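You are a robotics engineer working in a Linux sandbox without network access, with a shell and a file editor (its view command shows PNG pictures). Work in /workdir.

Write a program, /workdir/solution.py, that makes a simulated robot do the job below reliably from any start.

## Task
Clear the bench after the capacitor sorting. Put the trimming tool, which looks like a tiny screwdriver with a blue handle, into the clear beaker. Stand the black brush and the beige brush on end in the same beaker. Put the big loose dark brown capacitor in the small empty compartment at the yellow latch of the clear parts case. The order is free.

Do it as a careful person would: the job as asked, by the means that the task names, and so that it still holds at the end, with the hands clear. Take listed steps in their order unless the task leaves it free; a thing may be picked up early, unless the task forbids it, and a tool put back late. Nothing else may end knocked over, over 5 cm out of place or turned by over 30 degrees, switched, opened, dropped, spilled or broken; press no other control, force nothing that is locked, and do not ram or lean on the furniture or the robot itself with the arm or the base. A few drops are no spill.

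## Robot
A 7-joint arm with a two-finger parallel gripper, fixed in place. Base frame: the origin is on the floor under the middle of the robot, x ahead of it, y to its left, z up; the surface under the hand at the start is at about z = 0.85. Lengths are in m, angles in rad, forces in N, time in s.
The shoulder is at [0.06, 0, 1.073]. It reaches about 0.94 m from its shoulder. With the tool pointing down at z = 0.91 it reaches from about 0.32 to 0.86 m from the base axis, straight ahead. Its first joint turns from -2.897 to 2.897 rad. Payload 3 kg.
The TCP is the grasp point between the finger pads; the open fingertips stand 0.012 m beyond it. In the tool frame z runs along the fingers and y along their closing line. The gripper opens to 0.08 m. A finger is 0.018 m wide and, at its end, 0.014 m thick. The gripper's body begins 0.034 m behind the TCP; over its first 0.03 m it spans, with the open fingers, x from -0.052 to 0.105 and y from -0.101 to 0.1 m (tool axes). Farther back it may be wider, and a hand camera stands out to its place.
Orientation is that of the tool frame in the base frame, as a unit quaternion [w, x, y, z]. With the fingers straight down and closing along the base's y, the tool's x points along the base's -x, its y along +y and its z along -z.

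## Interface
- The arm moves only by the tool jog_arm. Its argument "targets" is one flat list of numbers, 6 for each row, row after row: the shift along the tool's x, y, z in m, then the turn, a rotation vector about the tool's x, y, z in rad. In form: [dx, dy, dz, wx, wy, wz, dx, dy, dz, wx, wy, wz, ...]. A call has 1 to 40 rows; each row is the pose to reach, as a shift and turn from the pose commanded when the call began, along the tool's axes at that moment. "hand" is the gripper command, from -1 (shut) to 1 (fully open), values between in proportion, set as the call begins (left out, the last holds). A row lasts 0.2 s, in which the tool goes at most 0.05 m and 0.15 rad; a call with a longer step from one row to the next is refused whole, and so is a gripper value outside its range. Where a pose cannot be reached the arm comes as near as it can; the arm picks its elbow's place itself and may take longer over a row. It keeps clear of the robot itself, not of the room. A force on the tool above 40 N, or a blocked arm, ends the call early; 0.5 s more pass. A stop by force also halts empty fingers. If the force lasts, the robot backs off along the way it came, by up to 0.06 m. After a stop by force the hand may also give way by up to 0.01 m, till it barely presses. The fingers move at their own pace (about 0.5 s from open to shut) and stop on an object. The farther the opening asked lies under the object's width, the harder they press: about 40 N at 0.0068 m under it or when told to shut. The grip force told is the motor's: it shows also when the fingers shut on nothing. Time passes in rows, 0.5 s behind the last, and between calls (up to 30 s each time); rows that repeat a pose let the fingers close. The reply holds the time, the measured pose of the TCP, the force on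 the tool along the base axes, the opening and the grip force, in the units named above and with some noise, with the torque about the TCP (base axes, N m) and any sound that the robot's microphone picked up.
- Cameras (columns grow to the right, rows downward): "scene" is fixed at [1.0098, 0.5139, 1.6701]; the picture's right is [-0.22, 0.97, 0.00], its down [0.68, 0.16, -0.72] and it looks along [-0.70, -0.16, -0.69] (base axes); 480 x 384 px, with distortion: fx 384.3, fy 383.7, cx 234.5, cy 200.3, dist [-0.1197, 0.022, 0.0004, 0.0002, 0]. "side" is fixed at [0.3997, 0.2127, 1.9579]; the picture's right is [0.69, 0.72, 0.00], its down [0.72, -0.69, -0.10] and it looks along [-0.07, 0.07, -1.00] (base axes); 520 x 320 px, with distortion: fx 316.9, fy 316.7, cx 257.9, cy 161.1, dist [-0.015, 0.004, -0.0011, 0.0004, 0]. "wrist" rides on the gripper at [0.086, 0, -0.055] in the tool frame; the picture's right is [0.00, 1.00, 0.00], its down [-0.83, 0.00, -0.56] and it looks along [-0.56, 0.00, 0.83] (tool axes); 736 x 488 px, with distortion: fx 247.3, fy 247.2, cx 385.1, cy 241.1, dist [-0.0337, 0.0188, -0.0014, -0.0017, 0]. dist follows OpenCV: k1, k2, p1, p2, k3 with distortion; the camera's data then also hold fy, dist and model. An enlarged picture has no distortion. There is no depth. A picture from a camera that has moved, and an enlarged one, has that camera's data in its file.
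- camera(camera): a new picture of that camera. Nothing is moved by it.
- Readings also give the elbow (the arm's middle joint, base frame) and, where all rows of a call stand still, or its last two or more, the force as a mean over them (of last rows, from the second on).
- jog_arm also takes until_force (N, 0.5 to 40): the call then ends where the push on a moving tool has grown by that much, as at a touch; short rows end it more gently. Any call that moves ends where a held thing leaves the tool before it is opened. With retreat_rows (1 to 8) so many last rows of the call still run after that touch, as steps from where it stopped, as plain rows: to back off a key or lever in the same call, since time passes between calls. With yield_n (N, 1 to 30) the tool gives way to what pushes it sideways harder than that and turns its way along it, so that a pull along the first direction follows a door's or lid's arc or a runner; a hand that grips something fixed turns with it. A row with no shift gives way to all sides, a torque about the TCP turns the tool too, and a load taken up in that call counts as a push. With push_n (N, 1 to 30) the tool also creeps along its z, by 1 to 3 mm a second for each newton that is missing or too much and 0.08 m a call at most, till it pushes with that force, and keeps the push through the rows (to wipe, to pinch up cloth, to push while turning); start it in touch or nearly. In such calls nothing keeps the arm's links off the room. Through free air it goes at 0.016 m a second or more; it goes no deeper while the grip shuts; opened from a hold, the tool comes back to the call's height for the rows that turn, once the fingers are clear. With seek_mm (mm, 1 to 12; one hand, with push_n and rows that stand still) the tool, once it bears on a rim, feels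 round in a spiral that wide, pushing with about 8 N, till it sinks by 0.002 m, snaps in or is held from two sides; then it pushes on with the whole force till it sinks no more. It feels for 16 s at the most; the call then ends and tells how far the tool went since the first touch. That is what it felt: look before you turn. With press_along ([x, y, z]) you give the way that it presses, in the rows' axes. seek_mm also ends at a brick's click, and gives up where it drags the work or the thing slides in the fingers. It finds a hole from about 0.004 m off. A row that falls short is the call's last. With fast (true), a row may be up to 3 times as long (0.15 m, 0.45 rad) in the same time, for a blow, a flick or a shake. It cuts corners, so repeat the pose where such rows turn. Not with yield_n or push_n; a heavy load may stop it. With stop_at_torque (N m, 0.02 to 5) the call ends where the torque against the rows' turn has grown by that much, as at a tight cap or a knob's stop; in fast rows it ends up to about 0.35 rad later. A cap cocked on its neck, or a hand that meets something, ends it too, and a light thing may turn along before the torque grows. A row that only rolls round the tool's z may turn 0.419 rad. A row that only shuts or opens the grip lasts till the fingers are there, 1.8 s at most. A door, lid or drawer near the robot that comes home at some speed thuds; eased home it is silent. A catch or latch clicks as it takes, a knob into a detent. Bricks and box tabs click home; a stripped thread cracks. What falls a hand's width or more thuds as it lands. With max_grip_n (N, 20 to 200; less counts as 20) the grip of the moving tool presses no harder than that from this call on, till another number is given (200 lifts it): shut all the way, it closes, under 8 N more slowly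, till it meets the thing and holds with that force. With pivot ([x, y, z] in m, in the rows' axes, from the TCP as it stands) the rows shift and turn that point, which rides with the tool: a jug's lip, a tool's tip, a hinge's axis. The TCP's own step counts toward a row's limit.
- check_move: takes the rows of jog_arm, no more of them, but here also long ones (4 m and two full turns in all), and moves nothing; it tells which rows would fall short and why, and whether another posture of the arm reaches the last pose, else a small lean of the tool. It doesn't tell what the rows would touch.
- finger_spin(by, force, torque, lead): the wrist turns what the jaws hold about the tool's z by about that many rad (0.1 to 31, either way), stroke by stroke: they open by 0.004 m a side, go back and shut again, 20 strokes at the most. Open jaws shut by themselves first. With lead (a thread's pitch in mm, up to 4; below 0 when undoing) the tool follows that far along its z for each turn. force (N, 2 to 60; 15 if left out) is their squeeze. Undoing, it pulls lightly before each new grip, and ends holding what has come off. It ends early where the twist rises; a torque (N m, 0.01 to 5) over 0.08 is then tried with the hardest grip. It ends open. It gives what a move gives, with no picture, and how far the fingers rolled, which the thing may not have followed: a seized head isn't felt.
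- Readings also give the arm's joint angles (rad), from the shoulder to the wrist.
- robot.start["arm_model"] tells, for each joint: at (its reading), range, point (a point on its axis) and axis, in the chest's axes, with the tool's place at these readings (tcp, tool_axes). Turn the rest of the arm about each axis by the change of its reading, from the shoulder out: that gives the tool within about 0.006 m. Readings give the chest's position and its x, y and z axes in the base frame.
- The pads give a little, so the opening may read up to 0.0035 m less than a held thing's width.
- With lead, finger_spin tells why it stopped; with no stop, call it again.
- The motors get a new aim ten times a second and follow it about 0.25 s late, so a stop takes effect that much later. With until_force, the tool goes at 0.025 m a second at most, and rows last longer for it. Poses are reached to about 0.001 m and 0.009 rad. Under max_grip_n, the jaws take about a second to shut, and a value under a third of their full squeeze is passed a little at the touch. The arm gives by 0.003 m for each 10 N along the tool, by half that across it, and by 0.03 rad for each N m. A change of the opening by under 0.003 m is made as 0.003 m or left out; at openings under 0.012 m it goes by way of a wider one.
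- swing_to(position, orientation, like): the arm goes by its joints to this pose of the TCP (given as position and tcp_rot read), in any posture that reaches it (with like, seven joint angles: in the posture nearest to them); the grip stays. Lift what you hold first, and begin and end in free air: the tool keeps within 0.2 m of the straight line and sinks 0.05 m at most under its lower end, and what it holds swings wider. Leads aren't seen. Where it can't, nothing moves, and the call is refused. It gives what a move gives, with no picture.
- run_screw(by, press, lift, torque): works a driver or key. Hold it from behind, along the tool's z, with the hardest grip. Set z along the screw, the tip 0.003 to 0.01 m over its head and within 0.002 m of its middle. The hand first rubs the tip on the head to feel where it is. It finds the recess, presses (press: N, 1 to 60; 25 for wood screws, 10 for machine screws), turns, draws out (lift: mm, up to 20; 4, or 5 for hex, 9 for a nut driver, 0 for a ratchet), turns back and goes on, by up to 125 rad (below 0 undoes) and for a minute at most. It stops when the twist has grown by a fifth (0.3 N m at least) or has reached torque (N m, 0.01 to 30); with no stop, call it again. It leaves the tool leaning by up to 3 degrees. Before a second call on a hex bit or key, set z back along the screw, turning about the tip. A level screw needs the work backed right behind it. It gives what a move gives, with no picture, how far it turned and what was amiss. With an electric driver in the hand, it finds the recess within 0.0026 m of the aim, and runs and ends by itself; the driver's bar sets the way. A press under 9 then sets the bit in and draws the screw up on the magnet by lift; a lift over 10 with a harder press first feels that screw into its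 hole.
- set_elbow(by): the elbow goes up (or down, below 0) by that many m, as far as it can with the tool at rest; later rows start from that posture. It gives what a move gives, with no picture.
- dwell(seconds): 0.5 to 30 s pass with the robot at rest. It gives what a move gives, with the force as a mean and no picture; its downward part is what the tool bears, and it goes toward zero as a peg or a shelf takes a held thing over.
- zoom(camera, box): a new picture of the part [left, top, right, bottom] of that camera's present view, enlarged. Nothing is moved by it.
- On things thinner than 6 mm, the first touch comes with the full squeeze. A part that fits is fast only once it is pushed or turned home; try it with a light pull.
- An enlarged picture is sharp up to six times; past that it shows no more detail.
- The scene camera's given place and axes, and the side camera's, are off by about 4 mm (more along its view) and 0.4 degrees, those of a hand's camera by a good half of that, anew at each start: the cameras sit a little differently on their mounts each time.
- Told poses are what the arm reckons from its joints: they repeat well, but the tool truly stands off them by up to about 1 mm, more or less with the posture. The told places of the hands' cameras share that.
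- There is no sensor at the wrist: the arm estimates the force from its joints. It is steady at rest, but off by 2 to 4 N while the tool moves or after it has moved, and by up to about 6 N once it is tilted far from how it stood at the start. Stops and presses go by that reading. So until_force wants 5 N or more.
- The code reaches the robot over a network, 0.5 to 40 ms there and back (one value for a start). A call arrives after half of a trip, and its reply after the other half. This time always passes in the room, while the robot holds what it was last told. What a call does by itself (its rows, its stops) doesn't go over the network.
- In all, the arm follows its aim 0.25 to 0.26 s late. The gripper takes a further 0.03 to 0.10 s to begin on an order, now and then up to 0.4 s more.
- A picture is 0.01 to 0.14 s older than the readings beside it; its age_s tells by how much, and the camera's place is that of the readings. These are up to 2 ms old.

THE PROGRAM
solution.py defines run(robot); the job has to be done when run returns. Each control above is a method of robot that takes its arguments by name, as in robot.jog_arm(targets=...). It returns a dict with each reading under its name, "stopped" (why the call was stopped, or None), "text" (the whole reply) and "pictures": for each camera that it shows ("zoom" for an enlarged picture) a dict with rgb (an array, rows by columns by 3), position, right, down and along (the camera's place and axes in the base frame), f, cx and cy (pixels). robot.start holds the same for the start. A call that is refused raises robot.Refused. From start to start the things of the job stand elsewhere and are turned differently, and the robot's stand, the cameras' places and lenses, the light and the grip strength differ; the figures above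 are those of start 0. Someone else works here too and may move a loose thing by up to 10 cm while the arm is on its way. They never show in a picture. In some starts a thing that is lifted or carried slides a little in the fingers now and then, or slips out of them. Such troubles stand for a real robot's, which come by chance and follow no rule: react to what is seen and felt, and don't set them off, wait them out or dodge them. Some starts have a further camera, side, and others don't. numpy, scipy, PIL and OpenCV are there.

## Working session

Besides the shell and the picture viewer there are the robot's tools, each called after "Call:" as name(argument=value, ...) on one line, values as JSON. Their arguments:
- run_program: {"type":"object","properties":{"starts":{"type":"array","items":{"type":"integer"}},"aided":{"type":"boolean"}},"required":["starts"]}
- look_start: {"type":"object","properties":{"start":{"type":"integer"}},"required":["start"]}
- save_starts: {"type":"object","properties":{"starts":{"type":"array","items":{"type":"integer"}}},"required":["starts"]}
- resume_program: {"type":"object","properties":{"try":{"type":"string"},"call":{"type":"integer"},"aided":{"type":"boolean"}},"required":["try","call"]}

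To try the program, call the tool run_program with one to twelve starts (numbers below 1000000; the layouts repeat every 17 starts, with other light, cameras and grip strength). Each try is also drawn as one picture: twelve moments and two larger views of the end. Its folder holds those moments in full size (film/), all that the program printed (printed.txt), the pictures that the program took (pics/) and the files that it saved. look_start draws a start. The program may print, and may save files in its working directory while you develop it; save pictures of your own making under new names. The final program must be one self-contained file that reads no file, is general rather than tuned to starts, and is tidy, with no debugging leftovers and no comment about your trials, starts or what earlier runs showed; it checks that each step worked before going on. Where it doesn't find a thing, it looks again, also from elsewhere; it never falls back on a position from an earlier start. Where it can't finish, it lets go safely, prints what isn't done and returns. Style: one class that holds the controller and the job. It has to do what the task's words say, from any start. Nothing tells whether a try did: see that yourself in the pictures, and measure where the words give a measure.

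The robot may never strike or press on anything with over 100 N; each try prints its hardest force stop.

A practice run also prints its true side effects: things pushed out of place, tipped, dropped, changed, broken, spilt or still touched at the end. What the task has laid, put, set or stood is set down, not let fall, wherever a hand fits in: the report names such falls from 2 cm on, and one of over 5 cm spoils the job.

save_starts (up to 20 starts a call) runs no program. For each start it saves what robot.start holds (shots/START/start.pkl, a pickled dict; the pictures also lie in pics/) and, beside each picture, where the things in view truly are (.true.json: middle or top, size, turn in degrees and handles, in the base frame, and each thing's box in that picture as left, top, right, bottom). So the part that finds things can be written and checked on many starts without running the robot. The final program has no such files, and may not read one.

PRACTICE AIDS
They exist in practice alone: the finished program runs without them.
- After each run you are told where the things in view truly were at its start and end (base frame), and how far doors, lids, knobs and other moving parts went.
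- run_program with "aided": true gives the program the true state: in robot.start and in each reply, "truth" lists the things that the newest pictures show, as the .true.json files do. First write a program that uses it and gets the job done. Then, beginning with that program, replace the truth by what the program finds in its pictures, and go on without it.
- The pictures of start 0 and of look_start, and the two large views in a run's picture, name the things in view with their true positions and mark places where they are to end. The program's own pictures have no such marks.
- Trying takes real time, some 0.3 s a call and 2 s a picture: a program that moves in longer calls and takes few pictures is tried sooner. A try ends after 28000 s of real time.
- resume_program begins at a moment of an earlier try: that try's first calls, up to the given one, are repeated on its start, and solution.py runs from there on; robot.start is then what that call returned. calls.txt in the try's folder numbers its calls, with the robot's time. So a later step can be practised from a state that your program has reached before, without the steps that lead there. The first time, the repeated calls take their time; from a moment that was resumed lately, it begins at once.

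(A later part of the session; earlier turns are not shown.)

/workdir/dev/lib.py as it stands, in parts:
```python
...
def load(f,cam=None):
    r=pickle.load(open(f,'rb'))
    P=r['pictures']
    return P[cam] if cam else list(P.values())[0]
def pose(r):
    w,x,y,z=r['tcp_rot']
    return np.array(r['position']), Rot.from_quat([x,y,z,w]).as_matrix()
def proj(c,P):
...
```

View /tmp/t.png

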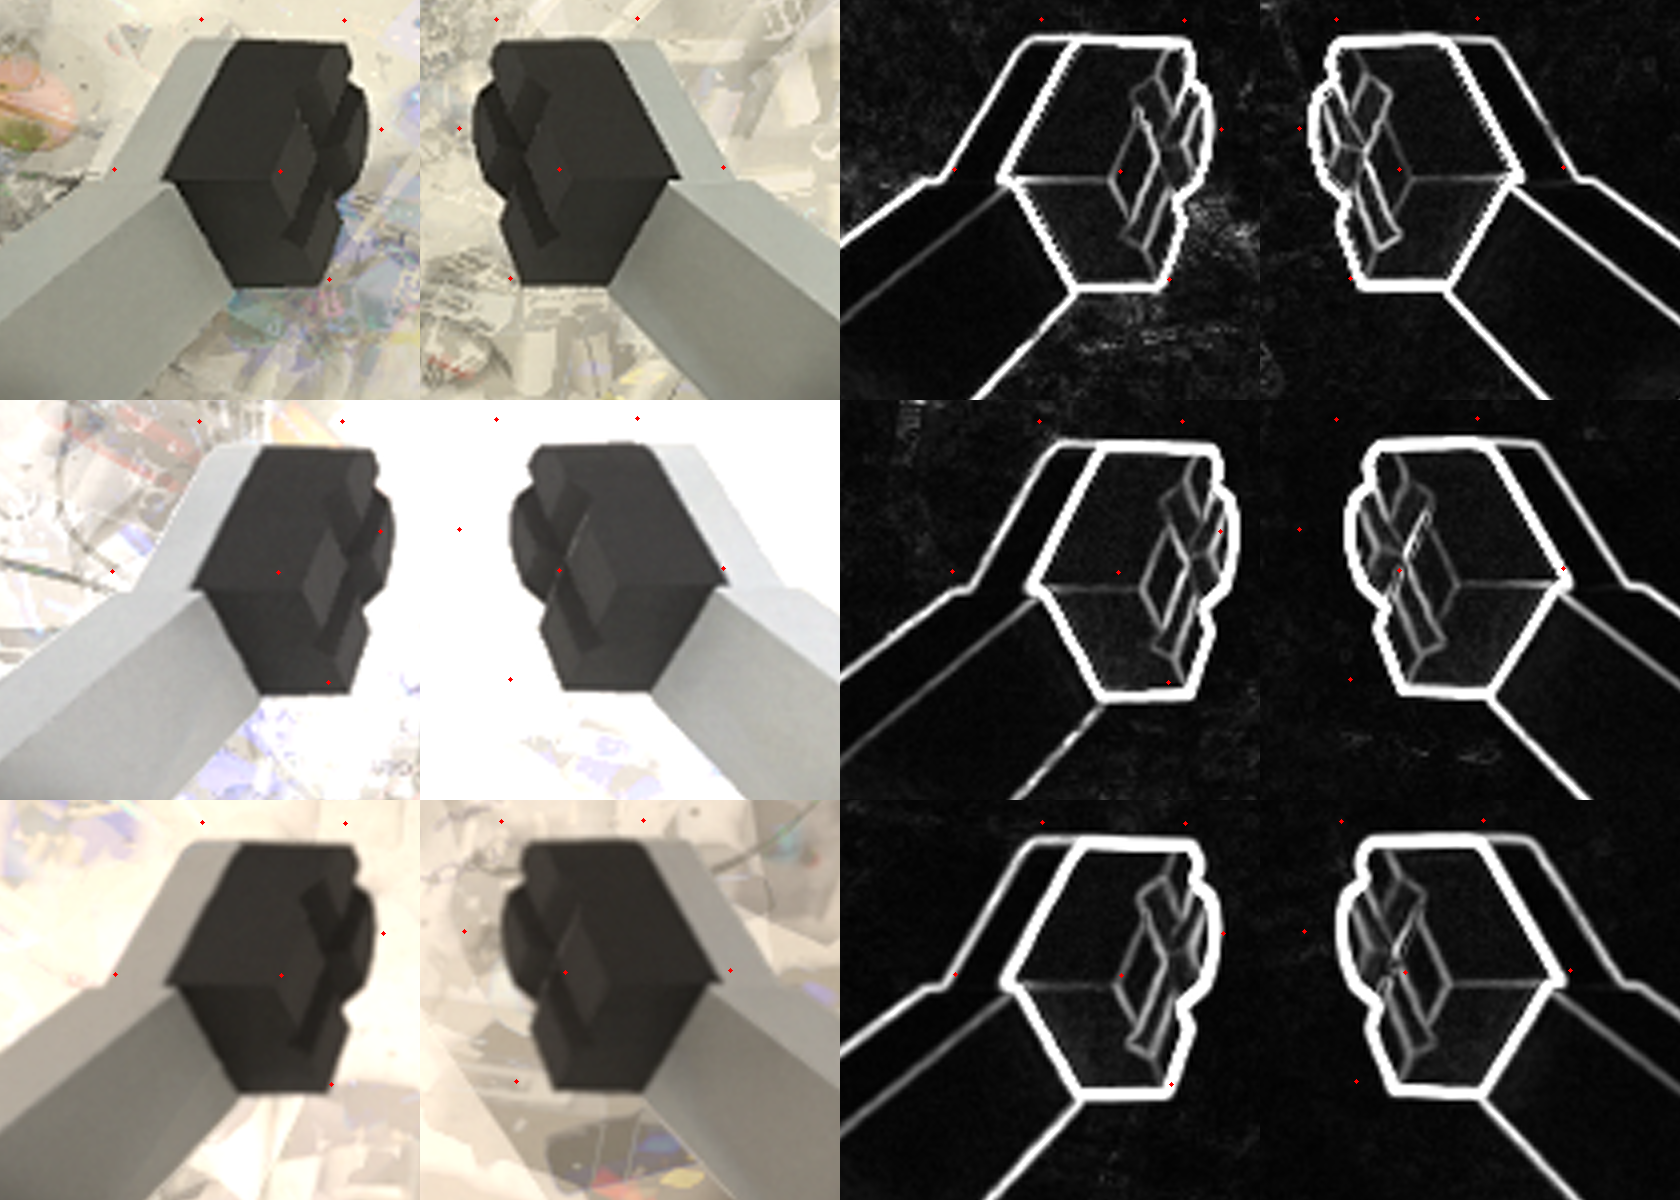

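```bash
cd /workdir; cat > dev/p1.py <<'E'
import cv2
import numpy as np
from scipy.spatial.transform import Rotation

BENCH = 0.85
UP = np.array([0.0, 0.0, 1.0])
RIM_Z, RIM_R = BENCH + 0.094, 0.0345
LATCH_Z = BENCH + 0.0613
PAD = [0.0085, 0.0095, -0.006]
SHAPES = {
 "tool": dict(colour="blue", body=(-0.023, 0.023), radius=0.0065, rest=0.0045),
 "black": dict(colour="black", body=(-0.0525, 0.0525), radius=0.005, rest=0.005),
 "beige": dict(colour="tan", body=(-0.0525, 0.0525), radius=0.005, rest=0.005),
 "cap": dict(colour="solid", body=(-0.0165, 0.0165), radius=0.009, rest=0.009),
}

class P:
    def __init__(self, now):
        self.now = now; self.mount = np.zeros(3); self.shoulder = np.array([0.06, 0, 1.073]); self.rng = np.random.default_rng(0)

    def pose(self):
        w, x, y, z = self.now["tcp_rot"]
        return np.array(self.now["position"]), Rotation.from_quat([x, y, z, w]).as_matrix()

    @staticmethod
    def ramp(value, zero, one):
        return np.clip((value - zero) / (one - zero), 0, 1).astype(np.float32)

    @staticmethod
    def disc(size):
        return cv2.getStructuringElement(cv2.MORPH_ELLIPSE, (int(size) | 1,) * 2)

    @staticmethod
    def hand_parts(width):
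        g = width / 2
        finger = [((-0.009, 0.009, g, g + 0.0145, 0.012), (-0.009, 0.009, g, g + 0.0145, -0.005)),
                  ((-0.0095, 0.0095, g + 0.005, g + 0.0145, -0.005), (-0.0105, 0.0105, g + 0.011, g + 0.0255, -0.022)),
                  ((-0.0105, 0.0105, g + 0.011, g + 0.0255, -0.022), (-0.0105, 0.0105, g + 0.011, g + 0.0255, -0.034))]
        mirrored = [[(a, b, -c, -d, z) for a, b, c, d, z in part] for part in finger]
        body = [((-0.019, 0.019, -0.101, 0.101, -0.034), (-0.028, 0.028, -0.104, 0.104, -0.125))]
        return np.array([[[(x, y, z) for x in (a, b) for y in (c, d)] for a, b, c, d, z in part] for part in finger + mirrored + body]).reshape(-1, 8, 3)

    def digest(self, picture):
        K = np.array([[picture["f"], 0, picture["cx"]], [0, picture.get("fy", picture["f"]), picture["cy"]], [0, 0, 1]])
        rgb = cv2.undistort(picture["rgb"], K, np.array(picture.get("dist", np.zeros(5))))
        p, R = self.pose()
        view = dict(eye=picture["position"] + R @ self.mount, lens=K @ np.array([picture["right"], picture["down"], picture["along"]]), tcp=p, axes=R, rgb=rgb)
        seen = np.zeros(rgb.shape[:2], np.uint8); seen[3:-3, 3:-3] = 1
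        for part in self.hand_parts(self.now["width"])[:6]:
            cv2.fillConvexPoly(seen, cv2.convexHull(self.pixels(view, p + part @ R.T).astype(np.int32)), 0)
        seen[int(self.pixels(view, p + R @ [0.019, 0, -0.034])[1]):] = 0
        seen = cv2.erode(seen, self.disc(15), borderValue=1)
        smooth = cv2.GaussianBlur(rgb.astype(np.float32), (0, 0), 0.7) + 4
        grey = smooth.mean(2)
        bright = (seen > 0) & (grey > 0.75 * np.percentile(grey[seen > 0], 93))
        white = np.median(smooth[bright], 0)
        scale = picture["f"] / max(view["eye"][2] - BENCH, 0.12)
        soft = cv2.GaussianBlur(grey, (0, 0), 1.5)
        back = cv2.morphologyEx(soft, cv2.MORPH_CLOSE, np.ones((int(0.05 * scale) | 1,) * 2, np.uint8))
        shade = grey / back
        warm = np.log(smooth[..., 0] / smooth[..., 2] * white[2] / white[0])
        near = cv2.morphologyEx(grey, cv2.MORPH_CLOSE, self.disc(4 + 0.004 * scale))
        ramp = self.ramp
        dark = ramp(shade, 0.65, 0.45)
        solid = np.maximum(ramp(shade, 0.68, 0.5), ramp(np.abs(warm), 0.12, 0.28))
        view.update(seen=seen.astype(np.float32), grey=grey, shade=shade, warm=warm, solid=solid,
                    blue=ramp(-warm, 0.35, 0.7) * ramp(shade, 0.65, 0.5),
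                    black=dark * ramp(np.abs(warm), 0.4, 0.22),
                    brown=dark * ramp(warm, 0.1, 0.3),
                    tan=ramp(warm, 0.12, 0.32) * ramp(warm, 1.3, 1.0) * ramp(shade, 0.3, 0.45),
                    yellow=ramp(warm, 0.5, 1.1) * ramp(smooth[..., 1] / smooth[..., 0], 0.4, 0.55) * ramp(smooth[..., 0] / white[0], 0.4, 0.6),
                    line=ramp(grey / near, 0.95, 0.72),
                    bare=(1 - solid) * ramp(grey / white.mean(), 0.5, 0.6))
        return view

    @staticmethod
    def pixels(view, points):
        q = (points - view["eye"]).astype(np.float32) @ view["lens"].T.astype(np.float32)
        return q[..., :2] / np.maximum(q[..., 2:], 1e-3)

    def sample(self, view, layer, points):
        at = self.pixels(view, points)
        return cv2.remap(view[layer], at.reshape(len(at), -1, 2), None, cv2.INTER_LINEAR).reshape(at.shape[:-1])

    @staticmethod
    def grid(centre, half, step, z):
        ticks = np.arange(-half, half + step / 2, step)
        return np.stack(np.broadcast_arrays(centre[0] + ticks[:, None], centre[1] + ticks, z), -1)

    def patch(self, view, layer, centre, along, across, s, t):
        """Mean of a layer over the points s along and t across each of many poses"""
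        s, t = (v.reshape(-1, 1) for v in np.meshgrid(s, t))
        points = centre[:, None] + s * along[:, None] + t * across[:, None]
        seen = self.sample(view, "seen", points)
        return (self.sample(view, layer, points) * seen).sum(1) / np.maximum(seen.sum(1), 0.3 * len(s))

    def likeness(self, view, name, centre, along, step=0.003):
        shape = SHAPES[name]
        (a, b), r = shape["body"], shape["radius"]
        across = np.cross(along, centre - view["eye"])
        across /= np.linalg.norm(across, axis=1, keepdims=True) + 1e-9
        def mean(layer, s, t):
            return self.patch(view, layer, centre, along, across, s, t)
        s = np.linspace(a + 0.001, b - 0.001, int((b - a) / step) + 2)
        inner = np.linspace(0.001 - r, r - 0.001, 4)
        colour = shape["colour"]
        flanks = mean(colour, s, [-r - 0.004, -r - 0.0015, r + 0.0015, r + 0.004])
        beyond = np.array([0.001, 0.003, 0.006])
        tips = np.array([0.001, 0.003])
        score = 0.75 * (mean(colour, s, inner) - flanks)
        if name in ("black", "beige"):
            score += 0.25 * (mean(colour, a + tips, inner) - mean(colour, a - beyond, inner))
            score += 0.25 * (mean("brown", b + np.linspace(0.012, 0.026, 5), inner[1:3]) - mean("brown", b + 0.027 + beyond, inner[1:3]) - 1)
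        else:
            score += 0.25 * (mean(colour, np.r_[a + tips, b - tips], inner) - mean(colour, np.r_[a - beyond, b + beyond], inner))
        if name == "cap":
            score += 0.4 * (self.ramp(mean("brown", s, np.linspace(0.002 - r, r - 0.002, 7)), 0, 0.2) - 1)
        return score

    def climb(self, score, start, spread, rounds=7):
        best, spread = np.array(start, float), np.array(spread, float)
        for _ in range(rounds):
            trials = best + self.rng.normal(size=(250, len(best))) * spread
            trials[0] = best
            best = trials[np.argsort(-score(trials))[:8]].mean(0)
            spread = spread * 0.62
        return best, float(score(best[None])[0])

    @staticmethod
    def heading(angle):
        return np.stack([np.cos(angle), np.sin(angle), 0 * angle], -1)

    def find_lying(self, view, name, around, half, allowed=None):
        z = BENCH + SHAPES[name]["rest"]
        def score(x, step=0.003):
            return self.likeness(view, name, np.c_[x[:, :2], np.full(len(x), z)], self.heading(x[:, 2]), step)
        cells = self.grid(around, half, 0.004, z)
        filled = self.sample(view, SHAPES[name]["colour"], cells) * self.sample(view, "seen", cells)
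        cells = cells[(filled > 0.5) & (cv2.blur(filled, (13, 13)) < 0.5) & (np.linalg.norm(cells - self.shoulder, axis=2) < 0.88)]
        if not len(cells):
            return []
        angles = np.arange(0, 2 * np.pi, 0.13)
        scores = np.array([score(np.c_[cells[:, :2], np.full(len(cells), a)], 0.015) for a in angles])
        top = scores.max(0)
        found = []
        while len(found) < 3 and top.max() > 0.15:
            k = top.argmax()
            x, fit = self.climb(score, [*cells[k, :2], angles[scores[:, k].argmax()]], [0.003, 0.003, 0.08])
            found.append(dict(centre=np.r_[x[:2], z], along=self.heading(x[2]), fit=fit))
            top[np.linalg.norm(cells - cells[k], axis=1) < 0.04] = 0
        return sorted(found, key=lambda f: -f["fit"])

    def shaft(self, view, f):
        out = []
        for sign in (1, -1):
            d = f["along"] * sign
            pts = f["centre"] + np.linspace(0.028, 0.056, 30)[:, None, None] * d + np.arange(-0.006, 0.0061, 0.0005)[:, None] * np.cross(UP, d)
            profile = np.median(self.sample(view, "shade", pts), 0)
            ridge = profile[5:-5] - (profile[:-10] + profile[10:]) / 2
            out.append(np.abs(ridge[3:-3]).max())
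        return out

    def rim_likeness(self, view, centre, radius=RIM_R):
        ring = self.heading(np.arange(0, 2 * np.pi, np.pi / 24))
        on, inside, outside = (self.sample(view, "line", centre[:, None] + ring * (radius + d)) for d in (0, -0.004, 0.005))
        return ((on - (inside + outside) / 2) * self.sample(view, "seen", centre[:, None] + ring * radius)).mean(1)

    def find_rim(self, view, around, half):
        cells = self.grid(around, half, 0.0015, RIM_Z)
        radius = np.linalg.norm(self.grid([0, 0], 0.042, 0.0015, 0.0), axis=2)
        on, off = (np.exp(-((np.abs(radius - RIM_R) - d) / 0.001) ** 2) for d in (0, 0.0045))
        response = cv2.filter2D(self.sample(view, "line", cells) * self.sample(view, "seen", cells), -1, on / on.sum() - off / off.sum())
        start = cells.reshape(-1, 3)[response.argmax(), :2]
        x, fit = self.climb(lambda x: self.rim_likeness(view, np.c_[x, np.full(len(x), RIM_Z)]), start, [0.001, 0.001])
        return dict(centre=np.r_[x, RIM_Z], fit=fit)

    def find_latch(self, view, around, half):
        def score(x):
            centre, inward = np.c_[x[:, :2], np.full(len(x), LATCH_Z)], self.heading(x[:, 2])
            def mean(s, t):
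                return self.patch(view, "yellow", centre, inward, np.cross(UP, inward), s, t)
            span, depth, lip = np.linspace(-0.029, 0.029, 12), np.linspace(-0.012, -0.002, 4), np.array([0.0005, 0.0015, 0.003])
            sides = np.r_[-0.0318 - lip, 0.0318 + lip], np.r_[-0.0318 + lip, 0.0318 - lip]
            return (mean(-lip, span) - mean(lip, span) + mean(depth, sides[1]) - mean(depth, sides[0]) + mean(depth - 0.004, span) - mean([-0.04, 0.01], span)) / 3
        cells = self.grid(around, half, 0.002, LATCH_Z)
        mask = (self.sample(view, "yellow", cells) * self.sample(view, "seen", cells) > 0.5).astype(np.uint8)
        count, labels, stats, _ = cv2.connectedComponentsWithStats(mask)
        found = [dict(fit=0.0)]
        for k in range(1, count):
            if 150 < stats[k, cv2.CC_STAT_AREA] < 900:
                points = cells[labels == k][:, :2]
                middle = points.mean(0)
                inward = np.linalg.eigh(np.cov(points.T))[1][:, 0]
                inward = inward * np.sign(inward @ (middle - self.shoulder[:2]))
                x, fit = self.climb(score, [*(middle + 0.011 * inward), np.arctan2(inward[1], inward[0])], [0.003, 0.003, 0.1])
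                found.append(dict(centre=np.r_[x[:2], LATCH_Z], along=self.heading(x[2]), fit=fit))
        return max(found, key=lambda f: f["fit"])

    def calibrate(self, views, width):
        x, y, z = PAD
        t = np.linspace(0.15, 0.85, 10)[:, None]
        edge = np.vstack([[x, y, z] + t * [0, 0, 0.016], [x, y, z] + t * [-2 * x, 0, 0]]) + [0, width / 2, 0]
        def score(shift):
            total = 0
            for view in views:
                for d in (0.0003, 0.0006, 0.001):
                    for sign in (1, -1):
                        p = edge + [0, sign * d, 0]
                        p = np.vstack([p, p * [1, -1, 1]])[None] - shift[:, None]
                        total = total + sign * np.log(self.sample(view, "grey", view["tcp"] + p @ view["axes"].T)).mean(1)
            return total / len(views) / 3
        return self.climb(score, [0, 0, 0], [0.003] * 3, 10)
E
cat > /tmp/c.py <<'E'
import sys,time; sys.path.insert(0,'/workdir/dev')
from lib import *
import p1
np.set_printoptions(precision=1,suppress=True,linewidth=200)
N={'tool':'trimming tool','black':'board brush','beige':'flux brush','cap':'4700 microfarad radial capacitor'}
OFF={'tool':-0.018,'black':-0.0135,'beige':-0.0135,'cap':-0.0035}
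for s in range(17,26):
    A=pickle.load(open(f'/workdir/runs/005_start{s}/data.pkl','rb')); D=A['data']
    T={t['name']:t for t in A['start']['truth']}
    P=p1.P(D[0]['now'])
    def V(d): P.now=d['now']; return P.digest(d['pic'])
    S=[d for d in D if d['tag']=='survey']
    m,f=P.calibrate([V(d) for d in S],0.08); m1,f1=P.calibrate([V(S[0])],0.08)
    print(s,'mount',m*1000,round(f,2),m1*1000,round(f1,2))
    P.mount=m
    SV=[V(d) for d in S]
    t0=time.time()
    for k,n in N.items():
        t=T[n]; a=np.radians(t['yaw']); c=np.array(t['centre'])+OFF[k]*np.array([np.cos(a),np.sin(a),0])
        F=[f for v in SV for f in P.find_lying(v,k,v['eye'],0.5)]
        good=[round(f['fit'],2) for f in F if np.linalg.norm((f['centre']-c)[:2])<0.015]; bad=max([0]+[round(f['fit'],2) for f in F if np.linalg.norm((f['centre']-c)[:2])>=0.015])
        d=[d for d in D if d['tag']==n][0]; v=V(d); F=P.find_lying(v,k,c,0.12); f=F[0]
        da=np.degrees(np.arctan2(f['along'][1],f['along'][0])-a); da=(da+180)%360-180
        print('   ',k,good,bad,'close',[round(f['fit'],2) for f in F],((f['centre']-c)@v['axes']*1000)[:2],round(da,1),np.array(P.shaft(v,dict(f,along=np.array([np.cos(a),np.sin(a),0]))))*100 if k=='tool' else '')
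    t=T['lab beaker']; a=np.radians(t['yaw']); c=np.array(t['centre'])-0.002*np.array([np.cos(a),np.sin(a),0])
    F=[P.find_rim(v,v['eye'],0.45) for v in SV]
    print('    rim',[(round(f['fit'],2),int(np.linalg.norm((f['centre']-c)[:2])*1000)) for f in F],[(round(f['fit'],2),((f['centre']-c)*1000)[:2]) for f in [P.find_rim(V(d),c,0.15) for d in D if d['tag']=='lab beaker']])
    t=T['empty latch compartment']; a=np.radians(t['yaw']+90); n=np.array([np.cos(a),np.sin(a),0]); c=np.array(t['top'])-0.035*n
    def e(f): return (round(f['fit'],2),np.array([(f['centre']-c)@n*1000,(f['centre']-c)@np.cross([0,0,1],n)*1000,np.degrees(np.cross(n,f['along'])[2])])) if 'centre' in f else None
    print('    latch',[e(P.find_latch(v,v['eye'],0.6)) for v in SV],'close',[e(P.find_latch(V(d),c,0.15)) for d in D if d['tag'].startswith('empty')],round(time.time()-t0))
E
python3 /tmp/c.py | sed 's/array//g'
```

```text
17 mount [-1.3 -0.1 -0.6] 0.9 [-1.6  0.2 -0.7] 1.0
    tool [0.71, 0.68] 0.52 close [0.91] [0.7 0.5] 179.8 [5.8 1.3]
    black [0.77, 0.79, 0.72] 0.42 close [0.9, 0.1] [0.5 0.1] 0.3 
    beige [0.83, 0.85, 0.62] 0.37 close [0.93, 0.27] [-0.5  0.5] -0.3 
    cap [0.65, 0.77] 0.68 close [0.83, 0.66, 0.32] [-1.   0.3] -179.8 
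    rim [(0.7, 3), (0.9, 3), (0.85, 5), (0.36, 315)] [(0.95, ([ 4. , -0.7])), (0.64, ([4.5, 0.6]))]
    latch [None, (0.75, ([ 2.3, -0. , -0.3])), (0.81, ([ 0.7, -0.8, -3.1])), (0.62, ([-14.9,  -6.4, -37. ]))] close [(0.9, ([ 0.5, -0.1, -0.6])), (0.94, ([0.4, 0.1, 0.8]))] 7
18 mount [-1.1 -3.   1.9] 0.92 [-1.1 -2.9  1.7] 1.02
    tool [0.79, 0.68] 0.41 close [0.89] [ 0.1 -0.8] -179.6 [16.8  0.4]
    black [0.78, 0.87] 0.7 close [0.93, 0.38, 0.18] [ 0.1 -1.5] 0.1 
    beige [0.86, 0.86] 0.26 close [0.95, 0.26] [-0.5 -0.6] 0.1 
    cap [0.5, 0.63] 0.59 close [0.8] [ 0.9 -1.5] 178.9 
    rim [(0.32, 449), (0.86, 5), (0.95, 4), (0.19, 676)] [(0.93, ([-1.6, -4.6])), (0.64, ([-3.1, -1.7]))]
    latch [None, (0.35, ([  91. , -789.1,  -50.6])), (0.73, ([-0.7, -1.6, -3. ])), None] close [(0.89, ([ 1.2,  0.2, -0.1])), (0.93, ([ 0.6, -0.7,  0.1]))] 6
19 mount [-2.1 -0.7  3.9] 0.84 [-2.6 -0.8  3.9] 0.83
    tool [0.56, 0.6] 0.41 close [0.79, 0.34, 0.33] [-0.2  0.5] 1.1 [8.3 0.4]
    black [0.75, 0.82] 0.64 close [0.91, 0.28, 0.21] [1.  0.9] -0.6 
    beige [0.77, 0.79, 0.74] 0.34 close [0.93, 0.24] [ 0.4 -0.4] -0.5 
    cap [] 0.6 close [0.67, 0.65, 0.3] [0.8 0.8] 178.6 
    rim [(0.55, 1), (0.92, 3), (0.25, 657), (0.26, 526)] [(0.94, ([-1.7,  3.3])), (0.6, ([-1.7,  4.5]))]
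    latch [(0.82, ([ 0.3, -2.1, -2. ])), (0.73, ([-4.4, -1.5, -3.2])), (0.27, ([  97.9, -781.1,   -3.2])), None] close [(0.88, ([ 2. , -0.3, -1.1])), (0.94, ([ 1.7, -0.1,  0.5]))] 7
20 mount [-2.1 -3.4  0.6] 0.81 [-1.8 -3.7  0.7] 0.83
    tool [0.64, 0.74] 0.41 close [0.85] [ 0.6 -0.2] -179.5 [15.8  0.7]
    black [0.88, 0.82] 0.61 close [0.94, 0.27, 0.27] [ 0.8 -0.1] 0.4 
    beige [0.81, 0.82] 0.16 close [0.91, 0.21] [0.2 0.6] -0.3 
    cap [0.7] 0.68 close [0.8, 0.29] [-0.9  0.7] -0.3 
    rim [(0.32, 164), (0.52, 4), (0.23, 649), (0.31, 481)] [(0.94, ([-2.7,  2.9])), (0.7, ([-1.9,  2.6]))]
    latch [None, (0.7, ([-1.4, -1.9, -1. ])), (0.35, ([  98.3, -787.2,  -34.8])), None] close [(0.88, ([-0.5,  0. , -0.4])), (0.94, ([-0.8, -0.2,  0.9]))] 6
21 mount [ 2.7  2.  -0.7] 0.84 [ 2.6  1.8 -0.8] 0.79
    tool [0.54, 0.66] 0.41 close [0.82] [-0.2  0.7] -180.0 [12.3  0.3]
    black [0.87, 0.8] 0.56 close [0.91, 0.33, 0.19] [-0.1 -0.5] 0.8 
    beige [0.71, 0.8, 0.75] 0.22 close [0.91, 0.25, 0.24] [ 0.4 -0.2] -0.4 
    cap [0.63] 0.71 close [0.76, 0.26, 0.18] [0.5 1. ] 0.8 
    rim [(0.26, 494), (0.85, 4), (0.86, 2), (0.33, 428)] [(0.93, ([-1. , -2.8])), (0.68, ([-1.4, -3.5]))]
    latch [(0.8, ([-3.2, -0.5, -3.6])), (0.72, ([ -3.1,  -0.5, -12.2])), (0.36, ([  93.5, -786. ,  -41.1])), None] close [(0.87, ([ 0.7, -0.6, -1. ])), (0.92, ([ 1.3, -0.7,  1.3]))] 5
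22 mount [-1.8 -1.3 -1.3] 0.8 [-1.7 -0.9 -1. ] 0.86
    tool [0.58, 0.64] 0.41 close [0.78] [ 0.1 -0.8] 0.1 [9.3 1.2]
    black [0.9, 0.84, 0.59] 0.47 close [0.9, 0.24] [0.8 0.3] 0.0 
    beige [0.75, 0.77] 0.26 close [0.94] [ 0.2 -0.1] -0.5 
    cap [0.64] 0.61 close [0.79, 0.27] [ 1.  -0.5] -178.7 
    rim [(0.31, 327), (0.86, 4), (0.61, 5), (0.24, 410)] [(0.92, ([-2.6, -2.2])), (0.62, ([-3.1, -1.3]))]
    latch [(0.79, ([-1.1, -1.8, -0.5])), (0.69, ([ 0.4, -1.8, -3.7])), (0.36, ([  96.4, -764.5,   45.2])), (0.4, ([  70.4, -799.5,  -54.6]))] close [(0.89, ([ 2.4,  0.9, -1. ])), (0.94, ([-0.3,  0.6,  0.6]))] 5
23 mount [-3.3 -1.5  1.2] 0.79 [-3.5 -1.7  1.1] 0.84
    tool [0.69, 0.56, 0.63] 0.38 close [0.77] [0.6 0.5] 179.5 [12.8  0.4]
    black [0.79, 0.89] 0.63 close [0.91] [-0.  2.] -0.5 
    beige [0.79, 0.77, 0.81] 0.34 close [0.93, 0.25] [0.6 0.2] 0.7 
    cap [0.41] 0.68 close [0.77, 0.23] [1.4 0.1] -0.2 
    rim [(0.28, 497), (0.76, 5), (0.82, 5), (0.18, 713)] [(0.93, ([-2.1, -3.1])), (0.64, ([-2.9, -2.7]))]
    latch [(0.76, ([-1.8, -0.9,  0.6])), (0.79, ([-0.5, -1.5, -5.3])), (0.73, ([ 0.9, -0.8, -0.4])), None] close [(0.89, ([ 0.5, -0.3, -0.9])), (0.93, ([ 1.4, -0.7,  1. ]))] 6
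24 mount [-4.6 -0.5  2.3] 0.87 [-4.4 -0.2  2.2] 0.96
    tool [0.63, 0.59] 0.42 close [0.82] [-0.3  0.2] 0.7 [8.1 0.5]
    black [0.89, 0.81] 0.51 close [0.78, 0.35] [-0.7 -1.1] -0.3 
    beige [0.81, 0.78] 0.3 close [0.92, 0.25, 0.24] [-0.  -0.4] 0.3 
    cap [0.65] 0.92 close [0.75, 0.71, 0.69] [122.7 -40.6] -49.7 
    rim [(0.87, 4), (0.82, 4), (0.24, 580)] [(0.95, ([ 0.4, -3.9])), (0.68, ([ 1.2, -3.4]))]
    latch [(0.78, ([ 0.9, -0.6,  0.5])), (0.78, ([ 0.3,  0.7, -4.1])), (0.83, ([0.8, 1.1, 1.2]))] close [(0.89, ([ 1.2,  0.1, -0.5])), (0.94, ([ 0.7, -1. ,  1. ]))] 6
25 mount [-3.3 -0.5  2.1] 0.82 [-3.2 -0.4  2. ] 0.8
    tool [0.58, 0.74] 0.39 close [0.81] [-0.  0.] -179.5 [13.   0.5]
    black [0.84, 0.83] 0.57 close [0.92, 0.26] [ 0.3 -0.7] -0.2 
    beige [0.53, 0.81, 0.85] 0.17 close [0.95] [-0.1 -0.4] 0.3 
    cap [0.71] 0.6 close [0.75, 0.26] [-0.4 -0.8] -179.3 
    rim [(0.78, 2), (0.85, 2), (0.52, 3), (0.31, 600)] [(0.94, ([-1.6,  2.6])), (0.55, ([-2.3,  3.7]))]
    latch [None, (0.36, ([  98.4, -745.5,    0.3])), (0.35, ([  91.3, -772.3,    7.2])), None] close [(0.88, ([ 0.9, -0.5, -0.6])), (0.93, ([ 0.5, -0.5,  0.9]))] 6
```

```bash
cd /workdir; ls -la . dev runs; cat dev/v1.py
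```

```text
.:
total 36
drwxr-xr-x  7 agent agent 4096 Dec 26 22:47 .
drwxr-xr-x 22 root  root  4096 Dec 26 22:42 ..
drwxr-xr-x  2 agent agent 4096 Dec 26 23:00 dev
drwxr-xr-x  2 agent agent 4096 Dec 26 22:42 pics
drwxr-xr-x 14 agent agent 4096 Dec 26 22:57 runs
drwxr-xr-x 19 agent agent 4096 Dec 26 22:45 shots
-rw-r--r--  1 agent agent 6634 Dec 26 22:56 solution.py
drwxr-xr-x  3 agent agent 4096 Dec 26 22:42 start0

dev:
total 48
drwxr-xr-x 2 agent agent  4096 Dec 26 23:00 .
drwxr-xr-x 7 agent agent  4096 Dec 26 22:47 ..
-rw-r--r-- 1 agent agent  6634 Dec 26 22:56 collect.py
-rw-r--r-- 1 agent agent  1715 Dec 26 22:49 lib.py
-rw-r--r-- 1 agent agent 11993 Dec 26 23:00 p1.py
-rw-r--r-- 1 agent agent   626 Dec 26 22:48 tile.py
-rw-r--r-- 1 agent agent  8872 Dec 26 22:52 v1.py

runs:
total 56
drwxr-xr-x 14 agent agent 4096 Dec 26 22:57 .
drwxr-xr-x  7 agent agent 4096 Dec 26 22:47 ..
drwxr-xr-x  4 agent agent 4096 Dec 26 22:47 002_start0
drwxr-xr-x  4 agent agent 4096 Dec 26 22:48 003_start0
drwxr-xr-x  4 agent agent 4096 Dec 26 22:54 004_start0
drwxr-xr-x  4 agent agent 4096 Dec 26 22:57 005_start17
drwxr-xr-x  4 agent agent 4096 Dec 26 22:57 005_start18
drwxr-xr-x  4 agent agent 4096 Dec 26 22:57 005_start19
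drwxr-xr-x  4 agent agent 4096 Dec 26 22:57 005_start20
drwxr-xr-x  4 agent agent 4096 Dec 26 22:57 005_start21
drwxr-xr-x  4 agent agent 4096 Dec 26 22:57 005_start22
drwxr-xr-x  4 agent agent 4096 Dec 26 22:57 005_start23
drwxr-xr-x  4 agent agent 4096 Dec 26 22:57 005_start24
drwxr-xr-x  4 agent agent 4096 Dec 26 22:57 005_start25
import itertools, pickle
import cv2
import numpy as np
from scipy.spatial.transform import Rotation

BENCH = 0.85
UP = np.array([0.0, 0.0, 1.0])
CAMERA = np.array([0.086, 0.0, -0.055])
CELL = 0.002
ORIGIN = np.array([-0.5, -0.8])
GRID = (800, 950)
RIM_Z, RIM_R = BENCH + 0.095, 0.0345

class Job:
    def __init__(self, robot):
        self.robot = robot
        self.now = robot.start
        self.model = {k: np.array(v) for k, v in robot.start["arm_model"].items()}
        self.chest = np.array(robot.start["chest position"])
        self.shoulder = self.chest + self.model["point"][0]
        p, R = self.pose()
        az = self.azimuth(p)
        yaw = np.arctan2(R[1, 0], R[0, 0])
        want = az + np.pi - self.now["joint angles"][6]
        self.yaw = want + (yaw - want + np.pi) % (2 * np.pi) - np.pi
        self.tilt = 0.0

    def pose(self):
        w, x, y, z = self.now["tcp_rot"]
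        return np.array(self.now["position"]), Rotation.from_quat([x, y, z, w]).as_matrix()

    def azimuth(self, p):
        p = np.asarray(p)
        return np.arctan2(p[..., 1] - self.shoulder[1], p[..., 0] - self.shoulder[0])

    @staticmethod
    def frame(yaw, tilt):
        yaw, tilt = np.broadcast_arrays(yaw, tilt)
        c, s, ct, st = np.cos(yaw), np.sin(yaw), np.cos(tilt), np.sin(tilt)
        x = np.stack([c * ct, s * ct, st], -1)
        z = np.stack([c * st, s * st, -ct], -1)
        return np.stack([x, np.cross(z, x), z], -1)

    def forward(self, q):
        m = self.model
        R, t = np.tile(np.eye(3), (len(q), 1, 1)), np.tile(self.chest, (len(q), 1))
        points, axes = [], []
        for i in range(7):
            points.append(R @ m["point"][i] + t)
            axes.append(R @ m["axis"][i])
            R = R @ Rotation.from_rotvec(np.outer(q[:, i] - m["at"][i], m["axis"][i])).as_matrix()
            t = points[-1] - R @ m["point"][i]
        return R @ m["tcp"] + t, R @ m["tool_axes"].T, np.stack(points, 1), np.stack(axes, 1)

    def inverse(self, p, yaw, tilt):
        low, high = self.model["range"].T
        az = self.azimuth(p)
        q = np.tile([0, 0.1, 0, 2.0, 0, 1.05, 0.0], (len(p), 1))
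        q[:, 0], q[:, 6] = az, az + np.pi - yaw
        for share in np.minimum(np.arange(36) / 18, 1):
            tcp, R, points, axes = self.forward(q)
            turn = Rotation.from_matrix(self.frame(yaw, tilt * share) @ R.transpose(0, 2, 1)).as_rotvec()
            error = np.hstack([p - tcp, 0.3 * turn])
            J = np.concatenate([np.cross(axes, tcp[:, None] - points), 0.3 * axes], 2)
            drift = 0.5 * (np.maximum(low + 0.45 - q, 0) - np.maximum(q - high + 0.45, 0))
            drift[:, 2] -= 0.1 * q[:, 2]
            rest = error - np.einsum("nij,ni->nj", J, drift)
            gain = np.linalg.solve(J.transpose(0, 2, 1) @ J + 3e-4 * np.eye(6), rest[..., None])
            q = q + np.clip(drift + (J @ gain)[..., 0], -0.3, 0.3)
        room = np.minimum(q - low, high - q).min(1)
        room[np.linalg.norm(error, axis=1) > 0.002] = -1
        return q, room, points, axes

    def rows(self, path):
        p, R = self.pose()
        path = np.asarray(path)
        turns = Rotation.from_matrix(R.T @ self.frame(path[:, 3], path[:, 4])).as_rotvec()
        return np.hstack([(path[:, :3] - p) @ R, turns]).ravel().tolist()

    def here(self):
        return np.r_[self.now["position"], self.yaw, self.tilt]

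    def move(self, *stops, step=0.035, turn=0.12, **options):
        path, last = [], self.here()
        for stop in stops:
            change = np.asarray(stop) - last
            n = int(max(np.linalg.norm(change[:3]) / step, np.linalg.norm(change[3:]) / turn)) + 1
            path += [last + change * (i + 1) / n for i in range(n)]
            last = last + change
        for i in range(0, len(path), 24):
            part = path[i:i + 24]
            self.now = self.robot.jog_arm(targets=self.rows(part), **options)
            self.yaw, self.tilt = part[-1][3:]
            print('  move', np.round(part[-1], 3), self.now['position'], self.now['stopped'], self.now['force'], self.now['width'], self.now['grasp_force'], self.now['joint angles'])
            if self.now["stopped"]:
                print(self.now['text'])
                return False
        return True

    def grip(self, width, **o):
        self.now = self.robot.jog_arm(targets=[0.0] * 18, hand=float(np.clip(width / 0.04 - 1, -1, 1)), **o)
        print('  grip', width, self.now['width'], self.now['grasp_force'], self.now['stopped'], self.now['force'], self.now['position'])

    def truth(self, name):
        for cam in ['scene', 'side', 'wrist']:
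            r = self.robot.camera(camera=cam)
            for t in r['truth']:
                if name in t['name']:
                    return t

    def zoom(self, cam, pt, half):
        c = self.robot.start['pictures'][cam]
        v=np.array(pt)-c['position']; a=v@c['along']
        u=c['cx']+c['f']*(v@c['right'])/a; w=c['cy']+c['f']*(v@c['down'])/a
        h=half*c['f']/a
        H,W=c['rgb'].shape[:2]
        r=self.robot.zoom(camera=cam,box=[int(max(0,u-h)),int(max(0,w-h)),int(min(W,u+h)),int(min(H,w+h))])
        print('   truth',[t for t in r['truth'] if t['name'][:3] in ('tri','boa','flu','470','lab')])

    def best_yaw(self, p, yaws, tilt):
        yaws = np.array(yaws)
        q, room, _, _ = self.inverse(np.tile(p, (len(yaws), 1)), yaws, np.full(len(yaws), tilt))
        print('  ik', np.round(yaws, 2), np.round(room, 2))
        k = np.argmax(room); print('  q', np.round(q[k], 3))
        return yaws[k]

    def pick(self, c, d, grab, tilt, opening, high):
        base = np.arctan2(d[1], d[0])
        lift = 0.012 * np.cos(tilt) + 0.009 * abs(np.sin(tilt)) + 0.0012
        corner = 0.012 * np.sin(tilt) - 0.009 * np.cos(tilt)
        p = np.r_[(c + d * (grab - corner))[:2], BENCH + lift]
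        yaw = self.best_yaw(p, base + 2 * np.pi * np.arange(-1, 3), tilt)
        self.move([*self.here()[:2], 1.1, self.yaw, 0], [*p[:2], 1.1, yaw, 0], [*p[:2], 1.0, yaw, tilt], hand=opening / 0.04 - 1)
        self.move([*p[:2], p[2] + 0.02, yaw, tilt])
        self.move([*p, yaw, tilt], step=0.005, until_force=8)
        self.robot.camera(camera='wrist')
        self.grip(0)
        P, R = self.pose()
        self.move([*p[:2], p[2] + 0.04, yaw, tilt], step=0.01)
        self.robot.camera(camera='wrist')
        self.zoom('scene', self.now['position'], 0.09)
        return R.T @ (c - P), R.T @ d

    def run(self):
        T = {t['name']: t for t in self.now['truth']}
        B = np.array(T['lab beaker']['centre'])
        for name, grab, sign, zt, side, azs in [('trimming tool', -0.031, 1, 0.0935, 0, 0.6), ('board brush', -0.022, -1, 0.094, 0.015, 0.6), ('flux brush', -0.024, -1, 0.098, -0.015, 0.0)]:
            t = T[name]; c = np.array(t['centre']); a = np.radians(t['yaw'])
            d = sign * np.array([np.cos(a), np.sin(a), 0])
            tilt = np.radians(42)
            cl, dl = self.pick(c, d, grab, tilt, 0.032, 0.005)
            yaw = self.azimuth(B) + np.pi + azs; ti = -np.radians(38)
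            R = self.frame(yaw, ti)
            p = np.r_[B[:2], BENCH + zt] + R[:, 1] * side
            print(name, 'lower end', p + R @ (cl + dl * t['size'][0] / 2) - np.r_[B[:2], BENCH])
            self.move([*self.here()[:2], 1.08, self.yaw, self.tilt], [*p[:2], 1.08, yaw, ti], step=0.025, turn=0.1)
            self.move([*p[:2], p[2] + 0.1, yaw, ti])
            self.robot.camera(camera='wrist')
            self.move([*p[:2], p[2] + 0.03, yaw, ti], step=0.01)
            self.move([*p, yaw, ti], step=0.005, until_force=6)
            self.zoom('scene', B, 0.1)
            self.grip(self.now['width'] + 0.007)
            self.zoom('scene', B, 0.1)
            self.move([*(self.here()[:3] - R[:, 2] * 0.03 + UP * 0.02), yaw, ti], step=0.006)
            self.move([*self.here()[:2], 1.05, yaw, ti], [*(B - self.frame(yaw, 0.2) @ CAMERA)[:2], 1.05, yaw, 0.2])
            self.robot.camera(camera='wrist')
            self.zoom('scene', B, 0.1)
        t = T['4700 microfarad radial capacitor']; c = np.array(t['centre']); a = np.radians(t['yaw'])
        d = -np.array([np.cos(a), np.sin(a), 0])
        cl, dl = self.pick(c, d, 0.004, 0.0, 0.04, 0.009)
        t = T['empty latch compartment']; p = np.r_[t['top'][:2], 0.902]; a = np.radians(t['yaw'])
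        yaw = self.best_yaw(p, a + 2 * np.pi * np.arange(-1, 3), -0.3)
        self.move([*self.here()[:2], 0.96, self.yaw, self.tilt], [*p[:2], 0.96, yaw, -0.3], step=0.025, turn=0.1)
        self.robot.camera(camera='wrist')
        self.move([*p, yaw, -0.3], step=0.005, until_force=6)
        self.zoom('scene', p, 0.1)
        self.grip(self.now['width'] + 0.005)
        self.move([*p[:2], 0.98, yaw, -0.3], step=0.01)
        self.robot.camera(camera='wrist')
        self.zoom('scene', p, 0.1)

def run(robot):
    Job(robot).run()
```

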